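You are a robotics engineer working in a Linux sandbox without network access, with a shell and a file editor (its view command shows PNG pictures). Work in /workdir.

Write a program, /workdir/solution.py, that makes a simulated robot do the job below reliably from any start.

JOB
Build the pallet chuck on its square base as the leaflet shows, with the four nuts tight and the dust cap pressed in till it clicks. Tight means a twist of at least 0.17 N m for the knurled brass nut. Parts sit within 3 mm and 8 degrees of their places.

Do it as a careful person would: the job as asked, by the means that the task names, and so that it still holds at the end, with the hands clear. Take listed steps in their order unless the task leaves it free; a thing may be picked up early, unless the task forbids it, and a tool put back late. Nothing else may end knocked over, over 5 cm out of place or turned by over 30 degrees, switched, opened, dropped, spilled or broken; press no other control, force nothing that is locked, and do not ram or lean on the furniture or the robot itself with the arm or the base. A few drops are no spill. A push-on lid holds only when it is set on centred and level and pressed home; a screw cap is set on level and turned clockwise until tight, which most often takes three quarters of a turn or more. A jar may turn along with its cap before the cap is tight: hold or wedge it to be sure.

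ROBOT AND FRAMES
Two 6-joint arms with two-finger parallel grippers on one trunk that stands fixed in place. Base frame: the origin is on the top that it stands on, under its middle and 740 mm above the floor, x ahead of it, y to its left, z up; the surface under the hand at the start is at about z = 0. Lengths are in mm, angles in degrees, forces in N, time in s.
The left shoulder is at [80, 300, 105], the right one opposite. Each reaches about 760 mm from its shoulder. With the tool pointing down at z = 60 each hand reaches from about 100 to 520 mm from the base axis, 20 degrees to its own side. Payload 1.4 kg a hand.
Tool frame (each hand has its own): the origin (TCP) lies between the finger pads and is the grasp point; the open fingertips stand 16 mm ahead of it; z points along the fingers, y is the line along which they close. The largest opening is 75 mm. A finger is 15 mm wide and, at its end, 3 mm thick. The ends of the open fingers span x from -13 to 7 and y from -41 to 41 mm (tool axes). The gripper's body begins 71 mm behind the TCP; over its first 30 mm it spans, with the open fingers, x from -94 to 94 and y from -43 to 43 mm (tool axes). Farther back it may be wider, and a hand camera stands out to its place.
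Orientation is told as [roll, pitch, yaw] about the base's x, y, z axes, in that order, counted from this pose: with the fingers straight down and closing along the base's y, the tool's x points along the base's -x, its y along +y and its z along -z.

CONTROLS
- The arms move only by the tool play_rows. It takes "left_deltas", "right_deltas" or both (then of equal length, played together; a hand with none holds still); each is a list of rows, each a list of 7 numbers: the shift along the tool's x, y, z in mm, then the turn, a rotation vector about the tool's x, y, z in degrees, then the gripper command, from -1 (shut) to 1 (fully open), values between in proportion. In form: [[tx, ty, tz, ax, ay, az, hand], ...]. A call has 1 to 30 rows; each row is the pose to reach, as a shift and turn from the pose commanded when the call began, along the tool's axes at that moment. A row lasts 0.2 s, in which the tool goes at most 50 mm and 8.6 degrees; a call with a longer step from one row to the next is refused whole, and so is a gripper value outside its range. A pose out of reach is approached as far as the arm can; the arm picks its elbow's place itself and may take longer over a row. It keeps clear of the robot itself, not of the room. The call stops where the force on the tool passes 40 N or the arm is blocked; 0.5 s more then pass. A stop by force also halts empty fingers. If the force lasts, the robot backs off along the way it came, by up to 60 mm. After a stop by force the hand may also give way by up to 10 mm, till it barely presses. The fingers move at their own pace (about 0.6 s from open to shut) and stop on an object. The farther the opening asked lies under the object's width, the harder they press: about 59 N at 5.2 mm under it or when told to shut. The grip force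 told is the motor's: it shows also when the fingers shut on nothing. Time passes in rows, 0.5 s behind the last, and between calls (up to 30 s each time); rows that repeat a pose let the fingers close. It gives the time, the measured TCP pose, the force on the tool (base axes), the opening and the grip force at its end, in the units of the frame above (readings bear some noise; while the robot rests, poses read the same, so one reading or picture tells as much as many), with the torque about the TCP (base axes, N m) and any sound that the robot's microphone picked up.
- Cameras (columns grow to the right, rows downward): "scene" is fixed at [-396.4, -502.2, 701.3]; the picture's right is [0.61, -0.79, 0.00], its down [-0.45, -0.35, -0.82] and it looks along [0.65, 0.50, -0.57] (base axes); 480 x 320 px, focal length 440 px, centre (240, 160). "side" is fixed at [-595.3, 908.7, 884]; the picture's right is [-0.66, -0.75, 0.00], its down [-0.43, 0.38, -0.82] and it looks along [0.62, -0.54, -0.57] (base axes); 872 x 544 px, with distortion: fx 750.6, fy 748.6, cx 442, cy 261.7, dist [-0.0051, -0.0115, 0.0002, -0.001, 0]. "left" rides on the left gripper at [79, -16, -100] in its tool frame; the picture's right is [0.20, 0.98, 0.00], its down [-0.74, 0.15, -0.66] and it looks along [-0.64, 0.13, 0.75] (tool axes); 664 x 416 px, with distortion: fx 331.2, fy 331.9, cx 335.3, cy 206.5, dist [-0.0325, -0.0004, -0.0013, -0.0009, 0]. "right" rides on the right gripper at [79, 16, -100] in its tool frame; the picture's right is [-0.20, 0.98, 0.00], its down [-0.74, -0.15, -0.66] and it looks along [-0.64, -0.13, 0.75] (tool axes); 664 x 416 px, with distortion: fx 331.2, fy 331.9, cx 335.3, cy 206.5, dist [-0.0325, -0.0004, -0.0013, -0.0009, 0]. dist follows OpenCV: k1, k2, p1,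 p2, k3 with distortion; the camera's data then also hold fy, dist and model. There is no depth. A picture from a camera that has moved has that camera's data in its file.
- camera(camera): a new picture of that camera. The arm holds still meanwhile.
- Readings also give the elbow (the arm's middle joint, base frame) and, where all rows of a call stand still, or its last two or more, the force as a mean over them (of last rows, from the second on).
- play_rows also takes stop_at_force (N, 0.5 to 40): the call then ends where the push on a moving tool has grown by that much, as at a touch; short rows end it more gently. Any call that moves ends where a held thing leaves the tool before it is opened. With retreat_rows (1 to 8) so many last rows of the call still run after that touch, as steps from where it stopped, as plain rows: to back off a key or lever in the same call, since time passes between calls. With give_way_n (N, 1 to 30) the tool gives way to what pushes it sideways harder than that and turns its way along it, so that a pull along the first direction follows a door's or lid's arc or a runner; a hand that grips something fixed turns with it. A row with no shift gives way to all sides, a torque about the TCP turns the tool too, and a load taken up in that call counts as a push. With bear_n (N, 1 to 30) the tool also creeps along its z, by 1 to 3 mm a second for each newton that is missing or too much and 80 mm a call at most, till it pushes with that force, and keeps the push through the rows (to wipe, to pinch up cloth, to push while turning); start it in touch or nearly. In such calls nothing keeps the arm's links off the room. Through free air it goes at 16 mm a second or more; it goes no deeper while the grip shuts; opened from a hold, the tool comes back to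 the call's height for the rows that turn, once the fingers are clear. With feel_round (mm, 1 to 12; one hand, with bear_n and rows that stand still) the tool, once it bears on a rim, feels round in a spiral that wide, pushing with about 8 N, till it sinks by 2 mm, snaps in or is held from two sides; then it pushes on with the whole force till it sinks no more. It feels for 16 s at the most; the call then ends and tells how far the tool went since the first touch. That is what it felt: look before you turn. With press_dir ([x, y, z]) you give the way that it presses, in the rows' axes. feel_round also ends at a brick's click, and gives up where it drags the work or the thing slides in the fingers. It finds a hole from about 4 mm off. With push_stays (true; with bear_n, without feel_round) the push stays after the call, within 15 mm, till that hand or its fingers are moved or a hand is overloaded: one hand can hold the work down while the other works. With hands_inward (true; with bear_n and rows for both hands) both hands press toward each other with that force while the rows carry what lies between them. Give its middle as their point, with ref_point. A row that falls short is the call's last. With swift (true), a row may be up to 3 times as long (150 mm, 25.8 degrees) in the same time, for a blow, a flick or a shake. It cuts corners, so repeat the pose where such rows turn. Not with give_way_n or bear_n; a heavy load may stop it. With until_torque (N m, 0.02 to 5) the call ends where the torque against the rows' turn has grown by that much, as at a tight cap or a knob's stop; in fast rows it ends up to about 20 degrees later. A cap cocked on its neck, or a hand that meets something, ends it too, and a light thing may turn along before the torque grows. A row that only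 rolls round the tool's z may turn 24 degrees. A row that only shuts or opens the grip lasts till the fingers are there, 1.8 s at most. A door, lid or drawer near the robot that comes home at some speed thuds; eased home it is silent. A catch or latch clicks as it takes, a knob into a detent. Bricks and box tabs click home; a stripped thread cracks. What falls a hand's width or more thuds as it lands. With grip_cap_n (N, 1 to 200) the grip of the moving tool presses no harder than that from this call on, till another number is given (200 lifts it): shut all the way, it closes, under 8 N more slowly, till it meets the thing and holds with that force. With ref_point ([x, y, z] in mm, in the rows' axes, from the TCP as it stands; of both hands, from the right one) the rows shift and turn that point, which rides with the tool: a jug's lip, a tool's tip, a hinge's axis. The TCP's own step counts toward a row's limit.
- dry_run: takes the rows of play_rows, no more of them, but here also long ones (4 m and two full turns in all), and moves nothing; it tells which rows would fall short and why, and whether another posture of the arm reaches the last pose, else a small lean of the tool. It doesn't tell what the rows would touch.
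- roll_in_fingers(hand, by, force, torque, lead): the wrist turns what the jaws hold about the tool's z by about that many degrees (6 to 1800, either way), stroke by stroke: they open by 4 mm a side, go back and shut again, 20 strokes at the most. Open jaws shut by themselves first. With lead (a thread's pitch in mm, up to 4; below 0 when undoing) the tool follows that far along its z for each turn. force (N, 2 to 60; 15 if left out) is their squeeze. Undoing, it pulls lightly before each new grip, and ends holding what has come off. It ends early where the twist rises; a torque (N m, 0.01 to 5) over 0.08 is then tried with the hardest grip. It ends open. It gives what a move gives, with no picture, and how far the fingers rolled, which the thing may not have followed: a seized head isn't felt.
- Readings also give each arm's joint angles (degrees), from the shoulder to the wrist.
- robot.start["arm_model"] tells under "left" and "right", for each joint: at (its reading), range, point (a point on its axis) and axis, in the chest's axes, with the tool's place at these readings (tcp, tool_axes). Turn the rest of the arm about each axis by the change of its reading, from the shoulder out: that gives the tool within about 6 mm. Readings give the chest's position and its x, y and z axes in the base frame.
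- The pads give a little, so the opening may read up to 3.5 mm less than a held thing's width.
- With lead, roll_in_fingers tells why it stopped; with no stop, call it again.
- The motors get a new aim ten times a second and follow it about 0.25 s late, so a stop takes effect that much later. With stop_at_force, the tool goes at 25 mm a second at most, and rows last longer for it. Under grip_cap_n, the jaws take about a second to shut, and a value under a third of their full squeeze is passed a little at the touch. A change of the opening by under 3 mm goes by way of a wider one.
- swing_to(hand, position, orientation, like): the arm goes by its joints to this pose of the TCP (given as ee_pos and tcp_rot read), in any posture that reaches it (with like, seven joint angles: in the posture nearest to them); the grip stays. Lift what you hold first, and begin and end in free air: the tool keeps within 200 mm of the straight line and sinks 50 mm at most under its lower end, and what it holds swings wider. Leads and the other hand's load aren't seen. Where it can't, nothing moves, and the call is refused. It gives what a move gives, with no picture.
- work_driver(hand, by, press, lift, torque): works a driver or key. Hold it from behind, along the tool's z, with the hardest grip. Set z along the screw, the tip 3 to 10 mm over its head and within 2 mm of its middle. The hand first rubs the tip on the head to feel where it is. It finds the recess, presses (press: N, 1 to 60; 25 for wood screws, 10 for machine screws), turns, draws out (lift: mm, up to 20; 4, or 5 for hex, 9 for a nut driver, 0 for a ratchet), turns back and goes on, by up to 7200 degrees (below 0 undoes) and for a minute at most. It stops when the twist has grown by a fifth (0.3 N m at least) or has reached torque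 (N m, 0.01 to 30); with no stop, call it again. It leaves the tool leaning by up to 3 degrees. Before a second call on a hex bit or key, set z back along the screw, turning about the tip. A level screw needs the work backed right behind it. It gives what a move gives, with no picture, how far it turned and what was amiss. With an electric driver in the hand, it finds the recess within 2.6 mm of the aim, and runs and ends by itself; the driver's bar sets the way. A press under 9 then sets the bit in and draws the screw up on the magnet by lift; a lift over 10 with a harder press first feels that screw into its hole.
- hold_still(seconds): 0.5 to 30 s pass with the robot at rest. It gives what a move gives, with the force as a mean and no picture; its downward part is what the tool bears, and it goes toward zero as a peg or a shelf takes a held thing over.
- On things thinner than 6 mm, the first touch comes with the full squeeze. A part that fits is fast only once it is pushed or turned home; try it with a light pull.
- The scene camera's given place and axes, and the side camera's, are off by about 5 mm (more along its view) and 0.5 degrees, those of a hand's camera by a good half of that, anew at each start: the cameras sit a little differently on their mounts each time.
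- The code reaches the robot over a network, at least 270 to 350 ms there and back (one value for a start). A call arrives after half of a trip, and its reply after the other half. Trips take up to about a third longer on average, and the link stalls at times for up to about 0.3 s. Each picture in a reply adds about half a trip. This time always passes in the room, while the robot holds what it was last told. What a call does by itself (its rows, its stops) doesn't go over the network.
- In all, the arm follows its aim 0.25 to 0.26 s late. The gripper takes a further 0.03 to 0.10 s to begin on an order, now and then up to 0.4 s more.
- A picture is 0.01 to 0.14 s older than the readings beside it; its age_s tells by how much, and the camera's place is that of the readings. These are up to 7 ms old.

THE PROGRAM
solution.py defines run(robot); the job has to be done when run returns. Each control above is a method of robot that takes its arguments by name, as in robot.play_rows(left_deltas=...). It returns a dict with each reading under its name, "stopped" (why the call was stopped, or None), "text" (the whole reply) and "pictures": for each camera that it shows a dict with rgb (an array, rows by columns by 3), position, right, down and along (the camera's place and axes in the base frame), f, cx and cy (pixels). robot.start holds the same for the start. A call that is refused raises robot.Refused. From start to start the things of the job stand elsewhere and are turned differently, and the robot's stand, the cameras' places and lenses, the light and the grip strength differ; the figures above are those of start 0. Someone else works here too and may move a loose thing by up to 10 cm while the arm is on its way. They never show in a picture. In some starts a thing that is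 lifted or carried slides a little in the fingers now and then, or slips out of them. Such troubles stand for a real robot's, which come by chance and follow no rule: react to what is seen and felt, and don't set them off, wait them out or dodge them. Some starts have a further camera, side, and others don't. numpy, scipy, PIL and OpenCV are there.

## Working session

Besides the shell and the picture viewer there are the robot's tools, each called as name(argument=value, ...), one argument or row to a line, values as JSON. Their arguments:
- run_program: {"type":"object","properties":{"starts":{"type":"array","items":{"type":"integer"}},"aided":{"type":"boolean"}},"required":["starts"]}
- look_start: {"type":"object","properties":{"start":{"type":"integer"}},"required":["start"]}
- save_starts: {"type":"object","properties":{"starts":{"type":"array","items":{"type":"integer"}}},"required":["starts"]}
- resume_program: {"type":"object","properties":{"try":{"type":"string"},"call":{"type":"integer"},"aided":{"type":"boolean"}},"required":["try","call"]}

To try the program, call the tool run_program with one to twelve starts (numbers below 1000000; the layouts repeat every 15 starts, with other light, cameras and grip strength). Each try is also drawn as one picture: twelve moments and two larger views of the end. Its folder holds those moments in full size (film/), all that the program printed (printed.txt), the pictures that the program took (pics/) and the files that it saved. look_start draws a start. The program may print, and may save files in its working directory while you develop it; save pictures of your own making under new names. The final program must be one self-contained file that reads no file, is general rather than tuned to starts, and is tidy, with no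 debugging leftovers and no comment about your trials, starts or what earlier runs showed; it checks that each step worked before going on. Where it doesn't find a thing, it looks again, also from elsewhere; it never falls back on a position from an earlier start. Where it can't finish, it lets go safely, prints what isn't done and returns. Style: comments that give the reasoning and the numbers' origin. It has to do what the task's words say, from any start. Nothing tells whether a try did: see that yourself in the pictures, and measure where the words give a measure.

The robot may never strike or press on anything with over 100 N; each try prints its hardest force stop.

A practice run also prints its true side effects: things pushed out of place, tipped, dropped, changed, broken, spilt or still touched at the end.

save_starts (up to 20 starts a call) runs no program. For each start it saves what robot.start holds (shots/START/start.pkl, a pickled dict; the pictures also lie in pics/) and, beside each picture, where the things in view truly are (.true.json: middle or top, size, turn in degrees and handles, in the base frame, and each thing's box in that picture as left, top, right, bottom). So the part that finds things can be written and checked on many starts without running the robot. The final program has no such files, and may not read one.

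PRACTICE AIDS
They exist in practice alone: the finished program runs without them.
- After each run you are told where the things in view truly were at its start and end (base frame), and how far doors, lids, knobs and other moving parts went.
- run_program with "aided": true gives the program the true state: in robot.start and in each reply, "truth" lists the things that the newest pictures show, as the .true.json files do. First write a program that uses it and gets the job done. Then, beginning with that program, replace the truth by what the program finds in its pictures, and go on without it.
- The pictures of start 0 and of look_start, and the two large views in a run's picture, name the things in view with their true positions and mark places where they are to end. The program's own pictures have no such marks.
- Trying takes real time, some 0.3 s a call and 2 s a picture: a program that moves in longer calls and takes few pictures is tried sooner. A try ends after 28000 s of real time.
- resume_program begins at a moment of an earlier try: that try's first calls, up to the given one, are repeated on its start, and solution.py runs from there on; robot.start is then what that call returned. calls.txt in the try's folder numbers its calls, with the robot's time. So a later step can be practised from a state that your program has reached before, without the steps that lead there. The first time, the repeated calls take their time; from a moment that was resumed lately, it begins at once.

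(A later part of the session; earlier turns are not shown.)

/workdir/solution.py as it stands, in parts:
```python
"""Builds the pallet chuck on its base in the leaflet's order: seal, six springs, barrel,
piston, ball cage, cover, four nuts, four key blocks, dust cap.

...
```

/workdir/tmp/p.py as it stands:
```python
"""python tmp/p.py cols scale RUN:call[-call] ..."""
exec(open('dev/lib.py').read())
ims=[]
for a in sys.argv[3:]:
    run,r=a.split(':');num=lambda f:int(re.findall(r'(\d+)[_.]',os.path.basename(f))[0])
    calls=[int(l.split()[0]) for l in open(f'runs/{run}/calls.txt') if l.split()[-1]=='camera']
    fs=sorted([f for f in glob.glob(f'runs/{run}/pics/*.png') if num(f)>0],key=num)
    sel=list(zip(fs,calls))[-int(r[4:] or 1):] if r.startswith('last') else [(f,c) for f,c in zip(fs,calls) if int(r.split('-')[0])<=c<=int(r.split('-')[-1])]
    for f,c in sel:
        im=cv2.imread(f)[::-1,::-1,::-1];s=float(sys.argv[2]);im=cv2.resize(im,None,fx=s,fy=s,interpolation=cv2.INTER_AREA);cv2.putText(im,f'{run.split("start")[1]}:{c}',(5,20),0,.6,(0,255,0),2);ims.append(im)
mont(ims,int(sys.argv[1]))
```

```bash
cd /workdir && cp final_026.py solution.py && f(){ echo "== $1"; awk -v a=$2 -v b=$3 '$1>=a && $1<=b' runs/027_start$1/log.txt | grep -E " (DROPPED|TROUBLE|FOUND|RIGHT|PLAN|GAVE|SKIP|done|!!)" | grep -v "TEST DROP" | sed -E 's/\[[-0-9. ]{22,}\]$//; s/TROUBLE/T/; s/key block/key/' | cut -c1-${4:-130}; }; f 119 760 1040; f 123 560 1000
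```

```text
== 119
769 done 0.47 0.83 
769 PLAN key 2.50 2.50 True right [ 379.6 -486.5] 8.00 12
781 DROPPED key at row 5 of 22 [ 410.4 -323.8 142. ]
793 FOUND key [ 399.8 -448.5 -0.6] 0.73
793 PLAN key 4.35 4.35 True right [ 399.8 -448.5] 16.00 12
841   !! play_rows ["right joints allow a turn about the tool's z of: [180.0, -60.0]", 'stops so far: 1, the hardest at 40 N', 'st
841 T the right arm stopped: stopped in row 19 (right hand): the force on the tool passed its limit at 40 N (the readings are from
842   !! play_rows ["right joints allow a turn about the tool's z of: [180.0, -60.0]", 'stops so far: 1, the hardest at 40 N']
843   !! play_rows ["right joints allow a turn about the tool's z of: [180.0, -60.0]", 'stops so far: 1, the hardest at 40 N']
844   !! play_rows ["right joints allow a turn about the tool's z of: [180.0, -60.0]", 'stops so far: 1, the hardest at 40 N']
845   !! swing_to ['stops so far: 1, the hardest at 40 N']
846   !! play_rows ["right joints allow a turn about the tool's z of: [130.0, -120.0]", 'stops so far: 1, the hardest at 40 N']
848   !! play_rows ["right joints allow a turn about the tool's z of: [130.0, -120.0]", 'stops so far: 1, the hardest at 40 N']
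849   !! play_rows ["right joints allow a turn about the tool's z of: [130.0, -120.0]", 'stops so far: 1, the hardest at 40 N']
850   !! play_rows ["right joints allow a turn about the tool's z of: [130.0, -120.0]", 'stops so far: 1, the hardest at 40 N']
851   !! play_rows ["right joints allow a turn about the tool's z of: [130.0, -120.0]", 'stops so far: 1, the hardest at 40 N']
852   !! play_rows ["right joints allow a turn about the tool's z of: [130.0, -120.0]", 'stops so far: 1, the hardest at 40 N']
853   !! play_rows ["right joints allow a turn about the tool's z of: [130.0, -120.0]", 'stops so far: 1, the hardest at 40 N']
854   !! play_rows ["right joints allow a turn about the tool's z of: [130.0, -120.0]", 'stops so far: 1, the hardest at 40 N']
855   !! play_rows ["right joints allow a turn about the tool's z of: [130.0, -120.0]", 'stops so far: 1, the hardest at 40 N']
855 PLAN key 6.64 6.64 True right [ 290.7 -237.4] 24.00 12
856   !! play_rows ["right joints allow a turn about the tool's z of: [130.0, -120.0]", 'stops so far: 1, the hardest at 40 N']
858   !! play_rows ["right joints allow a turn about the tool's z of: [130.0, -120.0]", 'stops so far: 1, the hardest at 40 N']
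860   !! play_rows ["right joints allow a turn about the tool's z of: [130.0, -120.0]", 'stops so far: 1, the hardest at 40 N']
861   !! play_rows ["right joints allow a turn about the tool's z of: [130.0, -120.0]", 'stops so far: 1, the hardest at 40 N']
862   !! play_rows ["right joints allow a turn about the tool's z of: [130.0, -120.0]", 'stops so far: 1, the hardest at 40 N']
864   !! play_rows ["right joints allow a turn about the tool's z of: [80.0, -160.0]", 'stops so far: 1, the hardest at 40 N']
866   !! play_rows ["right joints allow a turn about the tool's z of: [80.0, -160.0]", 'stops so far: 1, the hardest at 40 N']
867   !! play_rows ["right joints allow a turn about the tool's z of: [80.0, -160.0]", 'stops so far: 1, the hardest at 40 N']
869   !! play_rows ["right joints allow a turn about the tool's z of: [80.0, -160.0]", 'stops so far: 1, the hardest at 40 N']
870   !! play_rows ["right joints allow a turn about the tool's z of: [80.0, -160.0]", 'stops so far: 1, the hardest at 40 N']
871   !! play_rows ["right joints allow a turn about the tool's z of: [80.0, -160.0]", 'stops so far: 1, the hardest at 40 N']
872   !! play_rows ["right joints allow a turn about the tool's z of: [80.0, -160.0]", 'stops so far: 1, the hardest at 40 N']
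873   !! play_rows ["right joints allow a turn about the tool's z of: [80.0, -160.0]", 'stops so far: 1, the hardest at 40 N']
874   !! play_rows ["right joints allow a turn about the tool's z of: [80.0, -160.0]", 'stops so far: 1, the hardest at 40 N']
875   !! play_rows ["right joints allow a turn about the tool's z of: [80.0, -160.0]", 'stops so far: 1, the hardest at 40 N']
876   !! play_rows ["right joints allow a turn about the tool's z of: [80.0, -160.0]", 'stops so far: 1, the hardest at 40 N']
877   !! play_rows ["right joints allow a turn about the tool's z of: [80.0, -160.0]", 'stops so far: 1, the hardest at 40 N']
878 done 0.68 0.83 
878 PLAN key 9.33 9.33 True right [ 560.4 -460.6] 24.00 20
879   !! play_rows ["right joints allow a turn about the tool's z of: [130.0, -110.0]", 'stops so far: 1, the hardest at 40 N']
881   !! play_rows ["right joints allow a turn about the tool's z of: [130.0, -100.0]", 'stops so far: 1, the hardest at 40 N']
883   !! play_rows ["right joints allow a turn about the tool's z of: [130.0, -110.0]", 'stops so far: 1, the hardest at 40 N']
884   !! play_rows ["right joints allow a turn about the tool's z of: [130.0, -110.0]", 'stops so far: 1, the hardest at 40 N']
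885   !! play_rows ["right joints allow a turn about the tool's z of: [130.0, -110.0]", 'stops so far: 1, the hardest at 40 N']
886   !! play_rows ["right joints allow a turn about the tool's z of: [130.0, -110.0]", 'stops so far: 1, the hardest at 40 N']
888   !! play_rows ["right joints allow a turn about the tool's z of: [80.0, -160.0]", 'stops so far: 1, the hardest at 40 N']
890   !! play_rows ["right joints allow a turn about the tool's z of: [80.0, -160.0]", 'stops so far: 1, the hardest at 40 N']
891   !! play_rows ["right joints allow a turn about the tool's z of: [80.0, -160.0]", 'stops so far: 1, the hardest at 40 N']
892   !! play_rows ["right joints allow a turn about the tool's z of: [80.0, -160.0]", 'stops so far: 1, the hardest at 40 N']
893   !! play_rows ["right joints allow a turn about the tool's z of: [80.0, -160.0]", 'stops so far: 1, the hardest at 40 N']
894   !! play_rows ["right joints allow a turn about the tool's z of: [80.0, -160.0]", 'stops so far: 1, the hardest at 40 N']
895   !! play_rows ["right joints allow a turn about the tool's z of: [80.0, -160.0]", 'stops so far: 1, the hardest at 40 N']
896   !! play_rows ["right joints allow a turn about the tool's z of: [80.0, -160.0]", 'stops so far: 1, the hardest at 40 N']
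898   !! play_rows ["right joints allow a turn about the tool's z of: [80.0, -160.0]", 'stops so far: 1, the hardest at 40 N']
899   !! play_rows ["right joints allow a turn about the tool's z of: [80.0, -160.0]", 'stops so far: 1, the hardest at 40 N']
900   !! play_rows ["right joints allow a turn about the tool's z of: [80.0, -160.0]", 'stops so far: 1, the hardest at 40 N']
901   !! play_rows ["right joints allow a turn about the tool's z of: [80.0, -160.0]", 'stops so far: 1, the hardest at 40 N']
902   !! play_rows ["right joints allow a turn about the tool's z of: [80.0, -160.0]", 'stops so far: 1, the hardest at 40 N']
903   !! play_rows ["right joints allow a turn about the tool's z of: [80.0, -160.0]", 'stops so far: 1, the hardest at 40 N']
904   !! play_rows ["right joints allow a turn about the tool's z of: [80.0, -160.0]", 'stops so far: 1, the hardest at 40 N']
905   !! play_rows ["right joints allow a turn about the tool's z of: [80.0, -160.0]", 'stops so far: 1, the hardest at 40 N']
906   !! play_rows ["right joints allow a turn about the tool's z of: [80.0, -160.0]", 'stops so far: 1, the hardest at 40 N']
907   !! play_rows ["right joints allow a turn about the tool's z of: [80.0, -160.0]", 'stops so far: 1, the hardest at 40 N']
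908   !! play_rows ["right joints allow a turn about the tool's z of: [80.0, -160.0]", 'stops so far: 1, the hardest at 40 N']
909   !! play_rows ["right joints allow a turn about the tool's z of: [80.0, -160.0]", 'stops so far: 1, the hardest at 40 N']
910   !! play_rows ["right joints allow a turn about the tool's z of: [80.0, -160.0]", 'stops so far: 1, the hardest at 40 N']
911   !! play_rows ["right joints allow a turn about the tool's z of: [80.0, -160.0]", 'stops so far: 1, the hardest at 40 N']
912   !! play_rows ["right joints allow a turn about the tool's z of: [80.0, -160.0]", 'stops so far: 1, the hardest at 40 N']
913   !! play_rows ["right joints allow a turn about the tool's z of: [80.0, -160.0]", 'stops so far: 1, the hardest at 40 N']
915   !! play_rows ["right joints allow a turn about the tool's z of: [80.0, -160.0]", 'stops so far: 1, the hardest at 40 N']
916   !! play_rows ["right joints allow a turn about the tool's z of: [80.0, -160.0]", 'stops so far: 1, the hardest at 40 N']
917   !! play_rows ["right joints allow a turn about the tool's z of: [80.0, -160.0]", 'stops so far: 1, the hardest at 40 N']
918   !! play_rows ["right joints allow a turn about the tool's z of: [80.0, -160.0]", 'stops so far: 1, the hardest at 40 N']
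919   !! play_rows ["right joints allow a turn about the tool's z of: [80.0, -160.0]", 'stops so far: 1, the hardest at 40 N']
920   !! play_rows ["right joints allow a turn about the tool's z of: [80.0, -160.0]", 'stops so far: 1, the hardest at 40 N']
921   !! play_rows ["right joints allow a turn about the tool's z of: [80.0, -160.0]", 'stops so far: 1, the hardest at 40 N']
922   !! play_rows ["right joints allow a turn about the tool's z of: [80.0, -160.0]", 'stops so far: 1, the hardest at 40 N']
923   !! play_rows ["right joints allow a turn about the tool's z of: [80.0, -160.0]", 'stops so far: 1, the hardest at 40 N']
924   !! play_rows ["right joints allow a turn about the tool's z of: [80.0, -160.0]", 'stops so far: 1, the hardest at 40 N']
925   !! play_rows ["right joints allow a turn about the tool's z of: [80.0, -160.0]", 'stops so far: 1, the hardest at 40 N']
926   !! play_rows ["right joints allow a turn about the tool's z of: [80.0, -160.0]", 'stops so far: 1, the hardest at 40 N']
927   !! play_rows ["right joints allow a turn about the tool's z of: [80.0, -160.0]", 'stops so far: 1, the hardest at 40 N']
928   !! play_rows ["right joints allow a turn about the tool's z of: [80.0, -160.0]", 'stops so far: 1, the hardest at 40 N']
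929   !! play_rows ["right joints allow a turn about the tool's z of: [80.0, -160.0]", 'stops so far: 1, the hardest at 40 N']
931   !! play_rows ["right joints allow a turn about the tool's z of: [80.0, -160.0]", 'stops so far: 1, the hardest at 40 N']
932   !! play_rows ["right joints allow a turn about the tool's z of: [80.0, -160.0]", 'stops so far: 1, the hardest at 40 N']
933   !! play_rows ["right joints allow a turn about the tool's z of: [80.0, -160.0]", 'stops so far: 1, the hardest at 40 N']
934   !! play_rows ["right joints allow a turn about the tool's z of: [80.0, -160.0]", 'stops so far: 1, the hardest at 40 N']
935   !! play_rows ["right joints allow a turn about the tool's z of: [80.0, -160.0]", 'stops so far: 1, the hardest at 40 N']
936   !! play_rows ["right joints allow a turn about the tool's z of: [80.0, -160.0]", 'stops so far: 1, the hardest at 40 N']
937   !! play_rows ["right joints allow a turn about the tool's z of: [80.0, -160.0]", 'stops so far: 1, the hardest at 40 N']
938   !! play_rows ["right joints allow a turn about the tool's z of: [80.0, -160.0]", 'stops so far: 1, the hardest at 40 N']
939   !! play_rows ["right joints allow a turn about the tool's z of: [80.0, -160.0]", 'stops so far: 1, the hardest at 40 N']
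940   !! play_rows ["right joints allow a turn about the tool's z of: [80.0, -160.0]", 'stops so far: 1, the hardest at 40 N']
941   !! play_rows ["right joints allow a turn about the tool's z of: [80.0, -160.0]", 'stops so far: 1, the hardest at 40 N']
942   !! play_rows ["right joints allow a turn about the tool's z of: [80.0, -160.0]", 'stops so far: 1, the hardest at 40 N']
943   !! play_rows ["right joints allow a turn about the tool's z of: [80.0, -160.0]", 'stops so far: 1, the hardest at 40 N']
944   !! play_rows ["right joints allow a turn about the tool's z of: [80.0, -160.0]", 'stops so far: 1, the hardest at 40 N']
945   !! play_rows ["right joints allow a turn about the tool's z of: [80.0, -160.0]", 'stops so far: 1, the hardest at 40 N']
947   !! play_rows ["right joints allow a turn about the tool's z of: [80.0, -160.0]", 'stops so far: 1, the hardest at 40 N']
948   !! play_rows ["right joints allow a turn about the tool's z of: [80.0, -160.0]", 'stops so far: 1, the hardest at 40 N']
949   !! play_rows ["right joints allow a turn about the tool's z of: [80.0, -160.0]", 'stops so far: 1, the hardest at 40 N']
950   !! play_rows ["right joints allow a turn about the tool's z of: [80.0, -160.0]", 'stops so far: 1, the hardest at 40 N']
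951   !! play_rows ["right joints allow a turn about the tool's z of: [80.0, -160.0]", 'stops so far: 1, the hardest at 40 N']
952   !! play_rows ["right joints allow a turn about the tool's z of: [80.0, -160.0]", 'stops so far: 1, the hardest at 40 N']
953   !! play_rows ["right joints allow a turn about the tool's z of: [80.0, -160.0]", 'stops so far: 1, the hardest at 40 N']
954   !! play_rows ["right joints allow a turn about the tool's z of: [80.0, -160.0]", 'stops so far: 1, the hardest at 40 N']
955   !! play_rows ["right joints allow a turn about the tool's z of: [80.0, -160.0]", 'stops so far: 1, the hardest at 40 N']
956   !! play_rows ["right joints allow a turn about the tool's z of: [80.0, -160.0]", 'stops so far: 1, the hardest at 40 N']
957   !! play_rows ["right joints allow a turn about the tool's z of: [80.0, -160.0]", 'stops so far: 1, the hardest at 40 N']
958   !! play_rows ["right joints allow a turn about the tool's z of: [80.0, -160.0]", 'stops so far: 1, the hardest at 40 N']
959   !! play_rows ["right joints allow a turn about the tool's z of: [80.0, -160.0]", 'stops so far: 1, the hardest at 40 N']
960   !! play_rows ["right joints allow a turn about the tool's z of: [80.0, -160.0]", 'stops so far: 1, the hardest at 40 N']
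961   !! play_rows ["right joints allow a turn about the tool's z of: [80.0, -160.0]", 'stops so far: 1, the hardest at 40 N']
961 T the key does not go in 
962   !! play_rows ["right joints allow a turn about the tool's z of: [80.0, -160.0]", 'stops so far: 1, the hardest at 40 N']
963   !! play_rows ["right joints allow a turn about the tool's z of: [80.0, -160.0]", 'stops so far: 1, the hardest at 40 N']
964   !! play_rows ["right joints allow a turn about the tool's z of: [130.0, -120.0]", 'stops so far: 1, the hardest at 40 N']
966   !! play_rows ["right joints allow a turn about the tool's z of: [130.0, -120.0]", 'stops so far: 1, the hardest at 40 N']
967   !! play_rows ["right joints allow a turn about the tool's z of: [130.0, -120.0]", 'stops so far: 1, the hardest at 40 N']
968   !! play_rows ["right joints allow a turn about the tool's z of: [130.0, -120.0]", 'stops so far: 1, the hardest at 40 N']
969   !! play_rows ["right joints allow a turn about the tool's z of: [130.0, -120.0]", 'stops so far: 1, the hardest at 40 N']
970   !! play_rows ["right joints allow a turn about the tool's z of: [130.0, -120.0]", 'stops so far: 1, the hardest at 40 N']
< truncated lines 127-232 >
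... 1, the hardest at 40 N']
812   !! play_rows ["right joints allow a turn about the tool's z of: [20.0, -50.0]", 'stops so far: 1, the hardest at 40 N']
814   !! play_rows ["right joints allow a turn about the tool's z of: [120.0, -120.0]", 'stops so far: 1, the hardest at 40 N']
816   !! play_rows ["right joints allow a turn about the tool's z of: [220.0, -20.0]", 'stops so far: 1, the hardest at 40 N']
818   !! play_rows ["right joints allow a turn about the tool's z of: [50.0, -20.0]", 'stops so far: 1, the hardest at 40 N']
820   !! play_rows ["right joints allow a turn about the tool's z of: [190.0, -50.0]", 'stops so far: 1, the hardest at 40 N']
822   !! play_rows ["right joints allow a turn about the tool's z of: [120.0, -120.0]", 'stops so far: 1, the hardest at 40 N']
824   !! play_rows ["right joints allow a turn about the tool's z of: [60.0, -190.0]", 'stops so far: 1, the hardest at 40 N']
825 FOUND key [207.7 -21.4 28.3] 90.46
825 RIGHT 48.79 left 43.00 9.46 21.14 [297.8 217.9 0.7]
826   !! play_rows ["right joints allow a turn about the tool's z of: [110.0, -110.0]", 'stops so far: 1, the hardest at 40 N']
827   !! play_rows ["left joints allow a turn about the tool's z of: [100.0, -140.0]", 'stops so far: 1, the hardest at 40 N']
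828 T the key is not where it was 
829   !! play_rows ["left joints allow a turn about the tool's z of: [100.0, -140.0]", 'stops so far: 1, the hardest at 40 N']
830   !! play_rows ["left joints allow a turn about the tool's z of: [120.0, -120.0]", 'stops so far: 1, the hardest at 40 N']
831   !! play_rows ["right joints allow a turn about the tool's z of: [200.0, -50.0]", 'stops so far: 1, the hardest at 40 N']
833   !! play_rows ["right joints allow a turn about the tool's z of: [130.0, -120.0]", 'stops so far: 1, the hardest at 40 N']
835   !! play_rows ["right joints allow a turn about the tool's z of: [50.0, -10.0]", 'stops so far: 1, the hardest at 40 N']
837   !! play_rows ["right joints allow a turn about the tool's z of: [110.0, -110.0]", 'stops so far: 1, the hardest at 40 N']
838   !! play_rows ["left joints allow a turn about the tool's z of: [100.0, -100.0]", 'stops so far: 1, the hardest at 40 N']
840   !! play_rows ["left joints allow a turn about the tool's z of: [180.0, -60.0]", 'stops so far: 1, the hardest at 40 N']
842   !! play_rows ["left joints allow a turn about the tool's z of: [180.0, -60.0]", 'stops so far: 1, the hardest at 40 N']
844   !! play_rows ["left joints allow a turn about the tool's z of: [120.0, -120.0]", 'stops so far: 1, the hardest at 40 N']
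846   !! play_rows ["left joints allow a turn about the tool's z of: [80.0, -20.0]", 'stops so far: 1, the hardest at 40 N']
848   !! play_rows ["left joints allow a turn about the tool's z of: [220.0, -20.0]", 'stops so far: 1, the hardest at 40 N']
850   !! play_rows ["left joints allow a turn about the tool's z of: [130.0, -110.0]", 'stops so far: 1, the hardest at 40 N']
852   !! play_rows ["left joints allow a turn about the tool's z of: [30.0, -220.0]", 'stops so far: 1, the hardest at 40 N']
854   !! play_rows ["left joints allow a turn about the tool's z of: [20.0, -220.0]", 'stops so far: 1, the hardest at 40 N']
856   !! play_rows ["left joints allow a turn about the tool's z of: [120.0, -120.0]", 'stops so far: 1, the hardest at 40 N']
857   !! play_rows ["right joints allow a turn about the tool's z of: [90.0, -90.0]", 'stops so far: 1, the hardest at 40 N']
859   !! play_rows ["right joints allow a turn about the tool's z of: [60.0, -180.0]", 'stops so far: 1, the hardest at 40 N']
861   !! play_rows ["right joints allow a turn about the tool's z of: [60.0, -180.0]", 'stops so far: 1, the hardest at 40 N']
863   !! play_rows ["right joints allow a turn about the tool's z of: [120.0, -120.0]", 'stops so far: 1, the hardest at 40 N']
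865   !! play_rows ["right joints allow a turn about the tool's z of: [20.0, -50.0]", 'stops so far: 1, the hardest at 40 N']
867   !! play_rows ["right joints allow a turn about the tool's z of: [20.0, -50.0]", 'stops so far: 1, the hardest at 40 N']
869   !! play_rows ["right joints allow a turn about the tool's z of: [120.0, -120.0]", 'stops so far: 1, the hardest at 40 N']
871   !! play_rows ["right joints allow a turn about the tool's z of: [220.0, -20.0]", 'stops so far: 1, the hardest at 40 N']
873   !! play_rows ["right joints allow a turn about the tool's z of: [60.0, -20.0]", 'stops so far: 1, the hardest at 40 N']
875   !! play_rows ["right joints allow a turn about the tool's z of: [190.0, -50.0]", 'stops so far: 1, the hardest at 40 N']
877   !! play_rows ["right joints allow a turn about the tool's z of: [120.0, -120.0]", 'stops so far: 1, the hardest at 40 N']
879   !! play_rows ["right joints allow a turn about the tool's z of: [60.0, -190.0]", 'stops so far: 1, the hardest at 40 N']
881   !! play_rows ["right joints allow a turn about the tool's z of: [110.0, -110.0]", 'stops so far: 1, the hardest at 40 N']
882   !! play_rows ["left joints allow a turn about the tool's z of: [50.0, -190.0]", 'stops so far: 1, the hardest at 40 N']
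884   !! play_rows ["left joints allow a turn about the tool's z of: [120.0, -120.0]", 'stops so far: 1, the hardest at 40 N']
886   !! play_rows ["left joints allow a turn about the tool's z of: [190.0, -50.0]", 'stops so far: 1, the hardest at 40 N']
888   !! play_rows ["left joints allow a turn about the tool's z of: [50.0, -190.0]", 'stops so far: 1, the hardest at 40 N']
890   !! play_rows ["left joints allow a turn about the tool's z of: [120.0, -120.0]", 'stops so far: 1, the hardest at 40 N']
892   !! play_rows ["left joints allow a turn about the tool's z of: [10.0, -50.0]", 'stops so far: 1, the hardest at 40 N']
894   !! play_rows ["left joints allow a turn about the tool's z of: [60.0, -190.0]", 'stops so far: 1, the hardest at 40 N']
896   !! play_rows ["left joints allow a turn about the tool's z of: [130.0, -110.0]", 'stops so far: 1, the hardest at 40 N']
898   !! play_rows ["left joints allow a turn about the tool's z of: [200.0, -50.0]", 'stops so far: 1, the hardest at 40 N']
900   !! play_rows ["left joints allow a turn about the tool's z of: [130.0, -120.0]", 'stops so far: 1, the hardest at 40 N']
902   !! play_rows ["left joints allow a turn about the tool's z of: [180.0, -60.0]", 'stops so far: 1, the hardest at 40 N']
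904   !! play_rows ["left joints allow a turn about the tool's z of: [180.0, -60.0]", 'stops so far: 1, the hardest at 40 N']
906   !! play_rows ["left joints allow a turn about the tool's z of: [120.0, -120.0]", 'stops so far: 1, the hardest at 40 N']
908   !! play_rows ["left joints allow a turn about the tool's z of: [30.0, -20.0]", 'stops so far: 1, the hardest at 40 N']
910   !! play_rows ["left joints allow a turn about the tool's z of: [30.0, -10.0]", 'stops so far: 1, the hardest at 40 N']
912   !! play_rows ["left joints allow a turn about the tool's z of: [130.0, -110.0]", 'stops so far: 1, the hardest at 40 N']
914   !! play_rows ["left joints allow a turn about the tool's z of: [30.0, -80.0]", 'stops so far: 1, the hardest at 40 N']
916   !! play_rows ["left joints allow a turn about the tool's z of: [20.0, -40.0]", 'stops so far: 1, the hardest at 40 N']
918   !! play_rows ["left joints allow a turn about the tool's z of: [120.0, -120.0]", 'stops so far: 1, the hardest at 40 N']
919   !! play_rows ["right joints allow a turn about the tool's z of: [110.0, -110.0]", 'stops so far: 1, the hardest at 40 N']
921   !! play_rows ["right joints allow a turn about the tool's z of: [60.0, -180.0]", 'stops so far: 1, the hardest at 40 N']
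923   !! play_rows ["right joints allow a turn about the tool's z of: [60.0, -180.0]", 'stops so far: 1, the hardest at 40 N']
925   !! play_rows ["right joints allow a turn about the tool's z of: [120.0, -120.0]", 'stops so far: 1, the hardest at 40 N']
927   !! play_rows ["right joints allow a turn about the tool's z of: [20.0, -20.0]", 'stops so far: 1, the hardest at 40 N']
929   !! play_rows ["right joints allow a turn about the tool's z of: [20.0, -20.0]", 'stops so far: 1, the hardest at 40 N']
931   !! play_rows ["right joints allow a turn about the tool's z of: [120.0, -120.0]", 'stops so far: 1, the hardest at 40 N']
933   !! play_rows ["right joints allow a turn about the tool's z of: [40.0, -20.0]", 'stops so far: 1, the hardest at 40 N']
935   !! play_rows ["right joints allow a turn about the tool's z of: [20.0, -20.0]", 'stops so far: 1, the hardest at 40 N']
937   !! play_rows ["right joints allow a turn about the tool's z of: [200.0, -50.0]", 'stops so far: 1, the hardest at 40 N']
939   !! play_rows ["right joints allow a turn about the tool's z of: [120.0, -120.0]", 'stops so far: 1, the hardest at 40 N']
941   !! play_rows ["right joints allow a turn about the tool's z of: [60.0, -190.0]", 'stops so far: 1, the hardest at 40 N']
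942 FOUND key [203.2 -30.6 34.8] 92.85
942 RIGHT 51.75 left 43.00 11.85 13.25 [186.9 197.9 1.6]
943   !! play_rows ["right joints allow a turn about the tool's z of: [100.0, -100.0]", 'stops so far: 1, the hardest at 40 N']
944   !! play_rows ["left joints allow a turn about the tool's z of: [100.0, -140.0]", 'stops so far: 1, the hardest at 40 N']
946   !! play_rows ["left joints allow a turn about the tool's z of: [90.0, -150.0]", 'stops so far: 1, the hardest at 40 N']
947   !! play_rows ["left joints allow a turn about the tool's z of: [90.0, -150.0]", 'stops so far: 1, the hardest at 40 N']
948   !! play_rows ["left joints allow a turn about the tool's z of: [90.0, -150.0]", 'stops so far: 1, the hardest at 40 N']
949   !! play_rows ["left joints allow a turn about the tool's z of: [90.0, -150.0]", 'stops so far: 1, the hardest at 40 N']
950   !! play_rows ["left joints allow a turn about the tool's z of: [90.0, -150.0]", 'stops so far: 1, the hardest at 40 N']
951   !! play_rows ["left joints allow a turn about the tool's z of: [90.0, -150.0]", 'stops so far: 1, the hardest at 40 N']
952   !! play_rows ["left joints allow a turn about the tool's z of: [90.0, -150.0]", 'stops so far: 1, the hardest at 40 N']
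952 T the hand does not get to the key 
953   !! play_rows ["left joints allow a turn about the tool's z of: [90.0, -150.0]", 'stops so far: 1, the hardest at 40 N']
954   !! play_rows ["left joints allow a turn about the tool's z of: [120.0, -120.0]", 'stops so far: 1, the hardest at 40 N']
955   !! play_rows ["right joints allow a turn about the tool's z of: [200.0, -50.0]", 'stops so far: 1, the hardest at 40 N']
957   !! play_rows ["right joints allow a turn about the tool's z of: [120.0, -120.0]", 'stops so far: 1, the hardest at 40 N']
959   !! play_rows ["right joints allow a turn about the tool's z of: [50.0, -20.0]", 'stops so far: 1, the hardest at 40 N']
960 FOUND key [249.6 20.6 47.6] 90.69
960 RIGHT 34.25 left 36.00 9.69 12.12 [298.8 220.3 1.2]
961   !! play_rows ["right joints allow a turn about the tool's z of: [110.0, -110.0]", 'stops so far: 1, the hardest at 40 N']
962   !! play_rows ["left joints allow a turn about the tool's z of: [20.0, -230.0]", 'stops so far: 1, the hardest at 40 N']
963   !! play_rows ["left joints allow a turn about the tool's z of: [20.0, -230.0]", 'stops so far: 1, the hardest at 40 N']
965   !! play_rows ["left joints allow a turn about the tool's z of: [20.0, -220.0]", 'stops so far: 1, the hardest at 40 N']
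966   !! play_rows ["left joints allow a turn about the tool's z of: [20.0, -220.0]", 'stops so far: 1, the hardest at 40 N']
967   !! play_rows ["left joints allow a turn about the tool's z of: [20.0, -220.0]", 'stops so far: 1, the hardest at 40 N']
968   !! play_rows ["left joints allow a turn about the tool's z of: [20.0, -220.0]", 'stops so far: 1, the hardest at 40 N']
969   !! play_rows ["left joints allow a turn about the tool's z of: [20.0, -220.0]", 'stops so far: 1, the hardest at 40 N']
970   !! play_rows ["left joints allow a turn about the tool's z of: [20.0, -220.0]", 'stops so far: 1, the hardest at 40 N']
971   !! play_rows ["left joints allow a turn about the tool's z of: [20.0, -220.0]", 'stops so far: 1, the hardest at 40 N']
971 T the hand does not get to the key 
972   !! play_rows ["left joints allow a turn about the tool's z of: [20.0, -220.0]", 'stops so far: 1, the hardest at 40 N']
973   !! play_rows ["left joints allow a turn about the tool's z of: [50.0, -180.0]", 'stops so far: 1, the hardest at 40 N']
975   !! play_rows ["left joints allow a turn about the tool's z of: [130.0, -110.0]", 'stops so far: 1, the hardest at 40 N']
977   !! play_rows ["left joints allow a turn about the tool's z of: [10.0, -40.0]", 'stops so far: 1, the hardest at 40 N']
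978 FOUND key [265.7 -3.5 76.2] 89.82
978 RIGHT 19.26 left 20.00 89.82 26.14 [377. 260.5 6.1]
979   !! play_rows ["left joints allow a turn about the tool's z of: [80.0, -160.0]", 'stops so far: 1, the hardest at 40 N']
981   !! play_rows ["left joints allow a turn about the tool's z of: [90.0, -150.0]", 'stops so far: 1, the hardest at 40 N']
983   !! play_rows ["left joints allow a turn about the tool's z of: [90.0, -150.0]", 'stops so far: 1, the hardest at 40 N']
984   !! play_rows ["left joints allow a turn about the tool's z of: [90.0, -150.0]", 'stops so far: 1, the hardest at 40 N']
985   !! play_rows ["left joints allow a turn about the tool's z of: [90.0, -150.0]", 'stops so far: 1, the hardest at 40 N']
986   !! play_rows ["left joints allow a turn about the tool's z of: [90.0, -150.0]", 'stops so far: 1, the hardest at 40 N']
988   !! play_rows ["left joints allow a turn about the tool's z of: [150.0, -90.0]", 'stops so far: 1, the hardest at 40 N']
990   !! play_rows ["left joints allow a turn about the tool's z of: [150.0, -90.0]", 'stops so far: 1, the hardest at 40 N']
991   !! play_rows ["left joints allow a turn about the tool's z of: [150.0, -90.0]", 'stops so far: 1, the hardest at 40 N']
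992   !! play_rows ["left joints allow a turn about the tool's z of: [150.0, -90.0]", 'stops so far: 1, the hardest at 40 N']
993   !! play_rows ["left joints allow a turn about the tool's z of: [150.0, -90.0]", 'stops so far: 1, the hardest at 40 N']
994   !! play_rows ["left joints allow a turn about the tool's z of: [150.0, -90.0]", 'stops so far: 1, the hardest at 40 N']
995   !! play_rows ["left joints allow a turn about the tool's z of: [150.0, -90.0]", 'stops so far: 1, the hardest at 40 N']
996   !! play_rows ["left joints allow a turn about the tool's z of: [150.0, -90.0]", 'stops so far: 1, the hardest at 40 N']
997   !! play_rows ["left joints allow a turn about the tool's z of: [150.0, -90.0]", 'stops so far: 1, the hardest at 40 N']
998   !! play_rows ["left joints allow a turn about the tool's z of: [150.0, -90.0]", 'stops so far: 1, the hardest at 40 N']
998 RIGHT 1.05 left 36.00 9.00 20.10 [325.5 322.2 0.5]
999   !! play_rows ["left joints allow a turn about the tool's z of: [80.0, -160.0]", 'stops so far: 1, the hardest at 40 N']
```

```bash
cd /workdir && cat > tmp/ev.sh <<'EOF'
f(){ echo "== $1"; awk -v a=$2 -v b=$3 '$1+0>=a && $1+0<=b' runs/${R:-027}_start$1/log.txt | grep -v '!!' | grep -E " (${P:-DROPPED|TROUBLE|FOUND|RIGHT|PLAN|GAVE|SKIP|END})" | grep -v "TEST DROP" | sed -E 's/\[[-0-9. ]{24,}\]$//; s/TROUBLE/T/; s/key block/key/; s/([0-9]\.[0-9])[0-9] /\1 /g' | cut -c1-${4:-80}; }
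EOF
. tmp/ev.sh; f 119 975 1100; f 123 590 1100; f 113 540 1100; grep -c GUARD runs/027_start1{13,19,23}/log.txt; P="above|down|rub|held|grip" f 119 795 841 95 | tail -22
```

```text
== 119
1000 PLAN key 35.9 80.9 False right [ 133.5 -347.3] 40.0 20
1020 PLAN key 5.3 5.3 True right [240.6 -60.7] 24.0 12
1048 PLAN dust cap 5.0 5.0 True right [ 81.9 -151.3] 12.0 22
1074 END real 2808 sim 1872
== 123
603 PLAN key 1.0 1.0 True right [ 264.6 -245.8] 0.0 12
628 PLAN key 1.7 1.7 True right [ 277.6 -330.7] 0.0 12
657 PLAN key 2.4 2.4 True right [ 339.4 -497.2] 8.0 12
666 DROPPED key at row 6 of 18 [ 374. -253.8 140.4]
684 FOUND key [ 521.1 -242.1 6.2] 90.11
684 PLAN key 2.9 2.9 True right [ 469.8 -425.7] 8.0 12
710 RIGHT 33.1 right 36.0 90.0 26.1 [ 483. -151.7 10. ]
715 T the key is not where it was 
766 FOUND key [208.1 -21.1 28. ] 90.38
766 RIGHT 37.5 left 43.0 9.3 21.1 [298. 218. 0.7]
768 T the left arm stopped: stopped in row 24 (left hand): the force on the tool
769 RIGHT 44.3 left 43.0 9.3 21.1 [298. 218. 0.7]
773 T the key is not where it was 
825 FOUND key [207.7 -21.4 28.3] 90.46
825 RIGHT 48.7 left 43.0 9.4 21.1 [297.8 217.9 0.7]
828 T the key is not where it was 
942 FOUND key [203.2 -30.6 34.8] 92.85
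942 RIGHT 51.7 left 43.0 11.8 13.2 [186.9 197.9 1.6]
952 T the hand does not get to the key 
960 FOUND key [249.6 20.6 47.6] 90.69
960 RIGHT 34.2 left 36.0 9.6 12.1 [298.8 220.3 1.2]
971 T the hand does not get to the key 
978 FOUND key [265.7 -3.5 76.2] 89.82
978 RIGHT 19.2 left 20.0 89.8 26.1 [377. 260.5 6.1]
998 RIGHT 1.0 left 36.0 9.0 20.1 [325.5 322.2 0.5]
1019 PLAN key 2.4 2.4 True left [328.3 322.5] 8.0 12
1049 PLAN dust cap 2.1 2.1 True right [ 526.2 -320.8] 8.0 22
1060 DROPPED dust cap at row 5 of 15 [ 399.2 -112.3 126.3]
1072 FOUND dust cap [ 458.2 -201.4 -0.7] 1.60
1072 PLAN dust cap 2.2 2.2 True right [ 458.2 -201.4] 0.0 22
1098 END real 2842 sim 2113
== 113
625 FOUND nut [237.6 158.4 23.1] 88.91
625 RIGHT 16.3 left 30.0 88.9 14.4 [239.3 315.7 11. ]
646 RIGHT 0.5 left 36.0 9.0 21.9 [339.8 271.7 1.7]
665 PLAN nut 3.2 3.2 True left [341.7 272. ] 16.0 22
688 PLAN key 2.9 2.9 True right [ 346.8 -371.4] 8.0 12
714 PLAN key 3.9 3.9 True right [ 243.7 -231.1] 16.0 12
740 PLAN key 6.5 6.5 True right [ 524.2 -228.1] 24.0 12
752 T [375. 107. 111.] is out of the right arm's reach 
755 DROPPED key at row 6 of 9 [ 408.7 -193.2 69.1]
767 FOUND key [ 371.5 -225.3 9.8] 90.48
767 PLAN key 13.8 21.8 False right [ 114.5 -178. ] 12.0 12
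788 PLAN key 2.0 2.0 True left [180.2 1.2] 8.0 12
813 RIGHT 23.1 right 0.0 90.5 26.2 [ 244.1 -243.4 10. ]
838 RIGHT 0.6 right 36.0 9.1 11.9 [ 292.4 -277.1 1.1]
857 PLAN key 5.7 5.7 True right [ 295.1 -276.9] 24.0 12
868 T the right arm stopped: stopped in row 12 (right hand): the held thing left
886 FOUND key [ 276.6 -186.4 12.9] 92.44
886 RIGHT 0.9 right 43.0 11.3 12.9 [ 257. -307.7 1.5]
904 PLAN key 11.4 11.4 True right [ 256. -307.1] 32.0 12
984 PLAN dust cap 1.7 1.7 True left [98.6 62.8] 8.0 22
996 DROPPED dust cap at row 5 of 12 [336.5 40.8 131. ]
1014 FOUND dust cap [191.4 38.1 -2. ] 0.99
1014 PLAN dust cap 2.0 2.0 True left [191.4 38.1] 0.0 22
1041 END real 2957 sim 2060
runs/027_start113/log.txt:0
runs/027_start119/log.txt:0
runs/027_start123/log.txt:0
== 119
803 grip [ 0.2 -0.9 1.9 0.1 0.1 0. ] lag[-0.8 0.4 -1.5] F[-2. 0. 0.] w11.7
805 held 0.7 0.4 0.7 
808 held 0.6 0.4 0.6 
816 held 0.6 0.4 0.6 [-0. -0. -0. 0. 0.3 -0. ]
823 above 87.7 [ 6.2 -2.6] lag[ 8.6 7.4 63. ] F[-2. -2. 22.] w11.7
824 down 87.9 [ 7.2 -3.1] lag[ 8.2 7.6 52.6] F[-3. -3. 19.] w11.7
825 rub 88.1 [ 8.7 -3.9] lag[ 8.4 7.3 49.7] F[ 0. -1. 18.] w11.7
826 down 88.1 [ 8.5 -4.1] lag[ 9.7 10.7 50. ] F[-1. -2. 19.] w11.7
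827 rub 88.1 [ 9.2 -4.7] lag[ 8.4 8.3 49.2] F[-2. -2. 18.] w11.7
828 down 88.0 [ 9. -5.] lag[10.6 11.3 49.6] F[-1. -1. 18.] w11.7
829 rub 87.9 [10.5 -5. ] lag[ 9.3 9.1 49. ] F[-0. -1. 17.] w11.7
830 down 87.8 [ 9.8 -5.7] lag[11. 12.6 49.3] F[-1. -1. 17.] w11.7
832 held 0.6 0.4 0.6 
839 above 81.1 [ 9.4 -6.9] lag[24.8 35.9 68.1] F[-1. 1. 26.] w11.7
840 down 82.5 [10.9 -7.5] lag[24.7 35.7 65.2] F[-1. 0. 23.] w11.6
```

```bash
cd /workdir && . tmp/ev.sh; f 115 690 845; f 116 640 730; f 117 150 660; f 117 800 900
```

```text
== 115
712 PLAN key 4.6 4.6 True left [301.8 65.2] 0.0 20
714 T the key is not where it was 
721 FOUND key [301.3 65.9 -0.1] 0.37
721 PLAN key 9.8 9.8 True left [301.3 65.9] 24.0 20
730 DROPPED key at row 7 of 15 [365.3 169.3 145.2]
748 PLAN key 15.5 15.5 True right [ 477.8 -184. ] 38.0 20
758 T [421. 141. 109.] is out of the right arm's reach 
770 PLAN key 14.6 14.6 True right [ 349.7 -270.5] 38.0 20
778 T [421. 140. 111.] is out of the right arm's reach 
790 PLAN key 14.7 14.7 True right [ 281.7 -284.4] 38.0 20
798 T [421. 141. 111.] is out of the right arm's reach 
810 PLAN key 14.6 14.6 True right [ 249.5 -295. ] 38.0 20
819 T [421. 141. 111.] is out of the right arm's reach 
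831 PLAN key 15.3 15.3 True right [ 350.6 -296.5] 38.0 20
842 T [423. 141. 106.] is out of the right arm's reach 
842 GAVE UP key [423. 141. 106.] is out of the right arm's reach
== 116
644 FOUND key [ 219.8 -234.7 4.7] 90.52
644 RIGHT 20.5 right 20.0 90.5 26.2 [ 379.9 -375.9 5.9]
663 RIGHT 1.9 right 36.0 9.0 19.8 [ 296.6 -343.6 0.4]
683 PLAN key 2.0 2.0 True right [ 300. -344.6] 8.0 12
714 T no arm can get at the fallen key 
715 T no arm can get at the fallen key 
716 T no arm can get at the fallen key 
717 T no arm can get at the fallen key 
718 T no arm can get at the fallen key 
719 T no arm can get at the fallen key 
720 T no arm can get at the fallen key 
720 GAVE UP key no arm can get at the fallen key block
721 T no arm can get at the fallen key 
722 T no arm can get at the fallen key 
723 T no arm can get at the fallen key 
724 T no arm can get at the fallen key 
725 T no arm can get at the fallen key 
726 T no arm can get at the fallen key 
727 T no arm can get at the fallen key 
727 GAVE UP key no arm can get at the fallen key block
728 PLAN dust cap 1.5 1.5 True right [ 299.8 -632.6] 0.0 22
== 117
164 PLAN spring 1.3 1.3 True left [264. 584.7] 0.0 12
190 PLAN spring 4.0 4.0 True right [ 72.6 -62. ] 0.0 12
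214 PLAN spring 17.8 17.8 True left [122.2 372.1] 33.0 12
240 RIGHT 44.8 left 20.0 90.3 12.0 [288.2 317.3 6.2]
251 T the hand does not get to the spring 
258 FOUND spring [126.7 67.2 7.3] 91.43
258 RIGHT 52.5 left 20.0 91.4 12.0 [288.7 317.2 6.6]
269 T the hand does not get to the spring 
276 FOUND spring [126.4 67.4 6.9] 91.40
276 RIGHT 60.5 right 20.0 91.4 25.2 [140.4 -99.1 6.6]
288 T the hand does not get to the spring 
296 FOUND spring [126.9 67.1 7.6] 91.44
296 RIGHT 55.0 left 20.0 91.4 12.0 [232. 329.3 6.6]
307 T the hand does not get to the spring 
337 SKIP the right arm has no clear way 
337 SKIP the right arm has no clear way 
354 FOUND spring [138.8 88.7 7.4] 84.43
354 RIGHT 59.1 left 20.0 84.4 12.0 [231.8 329.3 6. ]
365 T the hand does not get to the spring 
395 SKIP the right arm has no clear way 
395 SKIP the right arm has no clear way 
474 FOUND spring [138.5 88.7 6.5] 82.97
474 RIGHT 58.7 left 36.0 82.9 12.0 [235.9 328.8 6. ]
485 T the hand does not get to the spring 
515 SKIP the right arm has no clear way 
515 SKIP the right arm has no clear way 
637 SKIP the right arm has no clear way 
637 SKIP the right arm has no clear way 
637 SKIP the right arm has no clear way 
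637 SKIP the right arm has no clear way 
637 SKIP the right arm has no clear way 
637 SKIP the right arm has no clear way 
644 FOUND spring [139. 88.4 6.4] 84.12
644 RIGHT 66.9 left 0.0 84.1 12.0 [248. 268.7 6. ]
658 T the hand does not get to the spring 
658 GAVE UP spring the hand does not get to the spring
659 PLAN barrel 0.6 0.6 True left [348. 258.7] 0.0 15
== 117
809 FOUND nut [168.6 -36.2 3.5] 0.95
809 PLAN nut 0.9 0.9 True right [121.2 -65.7] 0.0 22
836 PLAN nut 0.9 0.9 True left [168.6 -36.2] 0.0 22
858 PLAN nut 2.3 2.3 True right [ 508.5 -175. ] 8.0 22
868 DROPPED nut at row 6 of 20 [420.4 -38.2 220.1]
880 FOUND nut [ 538.1 -124.8 65.2] 89.96
880 RIGHT 114.8 right 36.0 8.7 21.9 [ 377.3 -208.8 1.7]
885 T the nut is not where it was 
892 FOUND nut [ 617.3 -140.1 7.8] 93.86
892 T no arm can get at the fallen nut 
893 T no arm can get at the fallen nut 
894 T no arm can get at the fallen nut 
895 T no arm can get at the fallen nut 
896 T no arm can get at the fallen nut 
896 GAVE UP nut no arm can get at the fallen nut
897 PLAN key 1.2 1.2 True left [217.4 -24.7] 0.0 12
```

```bash
cd /workdir && export OMP_NUM_THREADS=1 OPENBLAS_NUM_THREADS=1 && . tmp/ev.sh; P="DROPPED|TROUBLE|FOUND|RIGHT|PLAN|done" f 119 690 770; P="FOUND|PLAN|done" f 119 960 1050; python tmp/p.py 4 0.7 027_start119:769 027_start119:808 027_start119:816 027_start119:832 027_start119:878 027_start119:930 027_start119:1048 027_start123:669-684 027_start123:773
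```

```text
== 119
699 FOUND key [317.7 -98.4 75.4] 87.98
699 RIGHT 19.5 right 20.0 87.9 26.4 [ 252.3 -182. 5.9]
720 RIGHT 0.8 right 36.0 9.0 19.8 [ 302.7 -184.9 0.4]
742 PLAN key 2.7 2.7 True right [ 305.8 -183.1] 8.0 12
769 done 0.4 0.8 
769 PLAN key 2.5 2.5 True right [ 379.6 -486.5] 8.0 12
== 119
973 PLAN key 4.2 4.2 True right [ 277.3 -229.7] 16.0 12
1000 done 0.6 0.7 
1000 PLAN key 35.9 80.9 False right [ 133.5 -347.3] 40.0 20
1020 PLAN key 5.3 5.3 True right [240.6 -60.7] 24.0 12
1048 done 0.4 0.7 
1048 PLAN dust cap 5.0 5.0 True right [ 81.9 -151.3] 12.0 22
```

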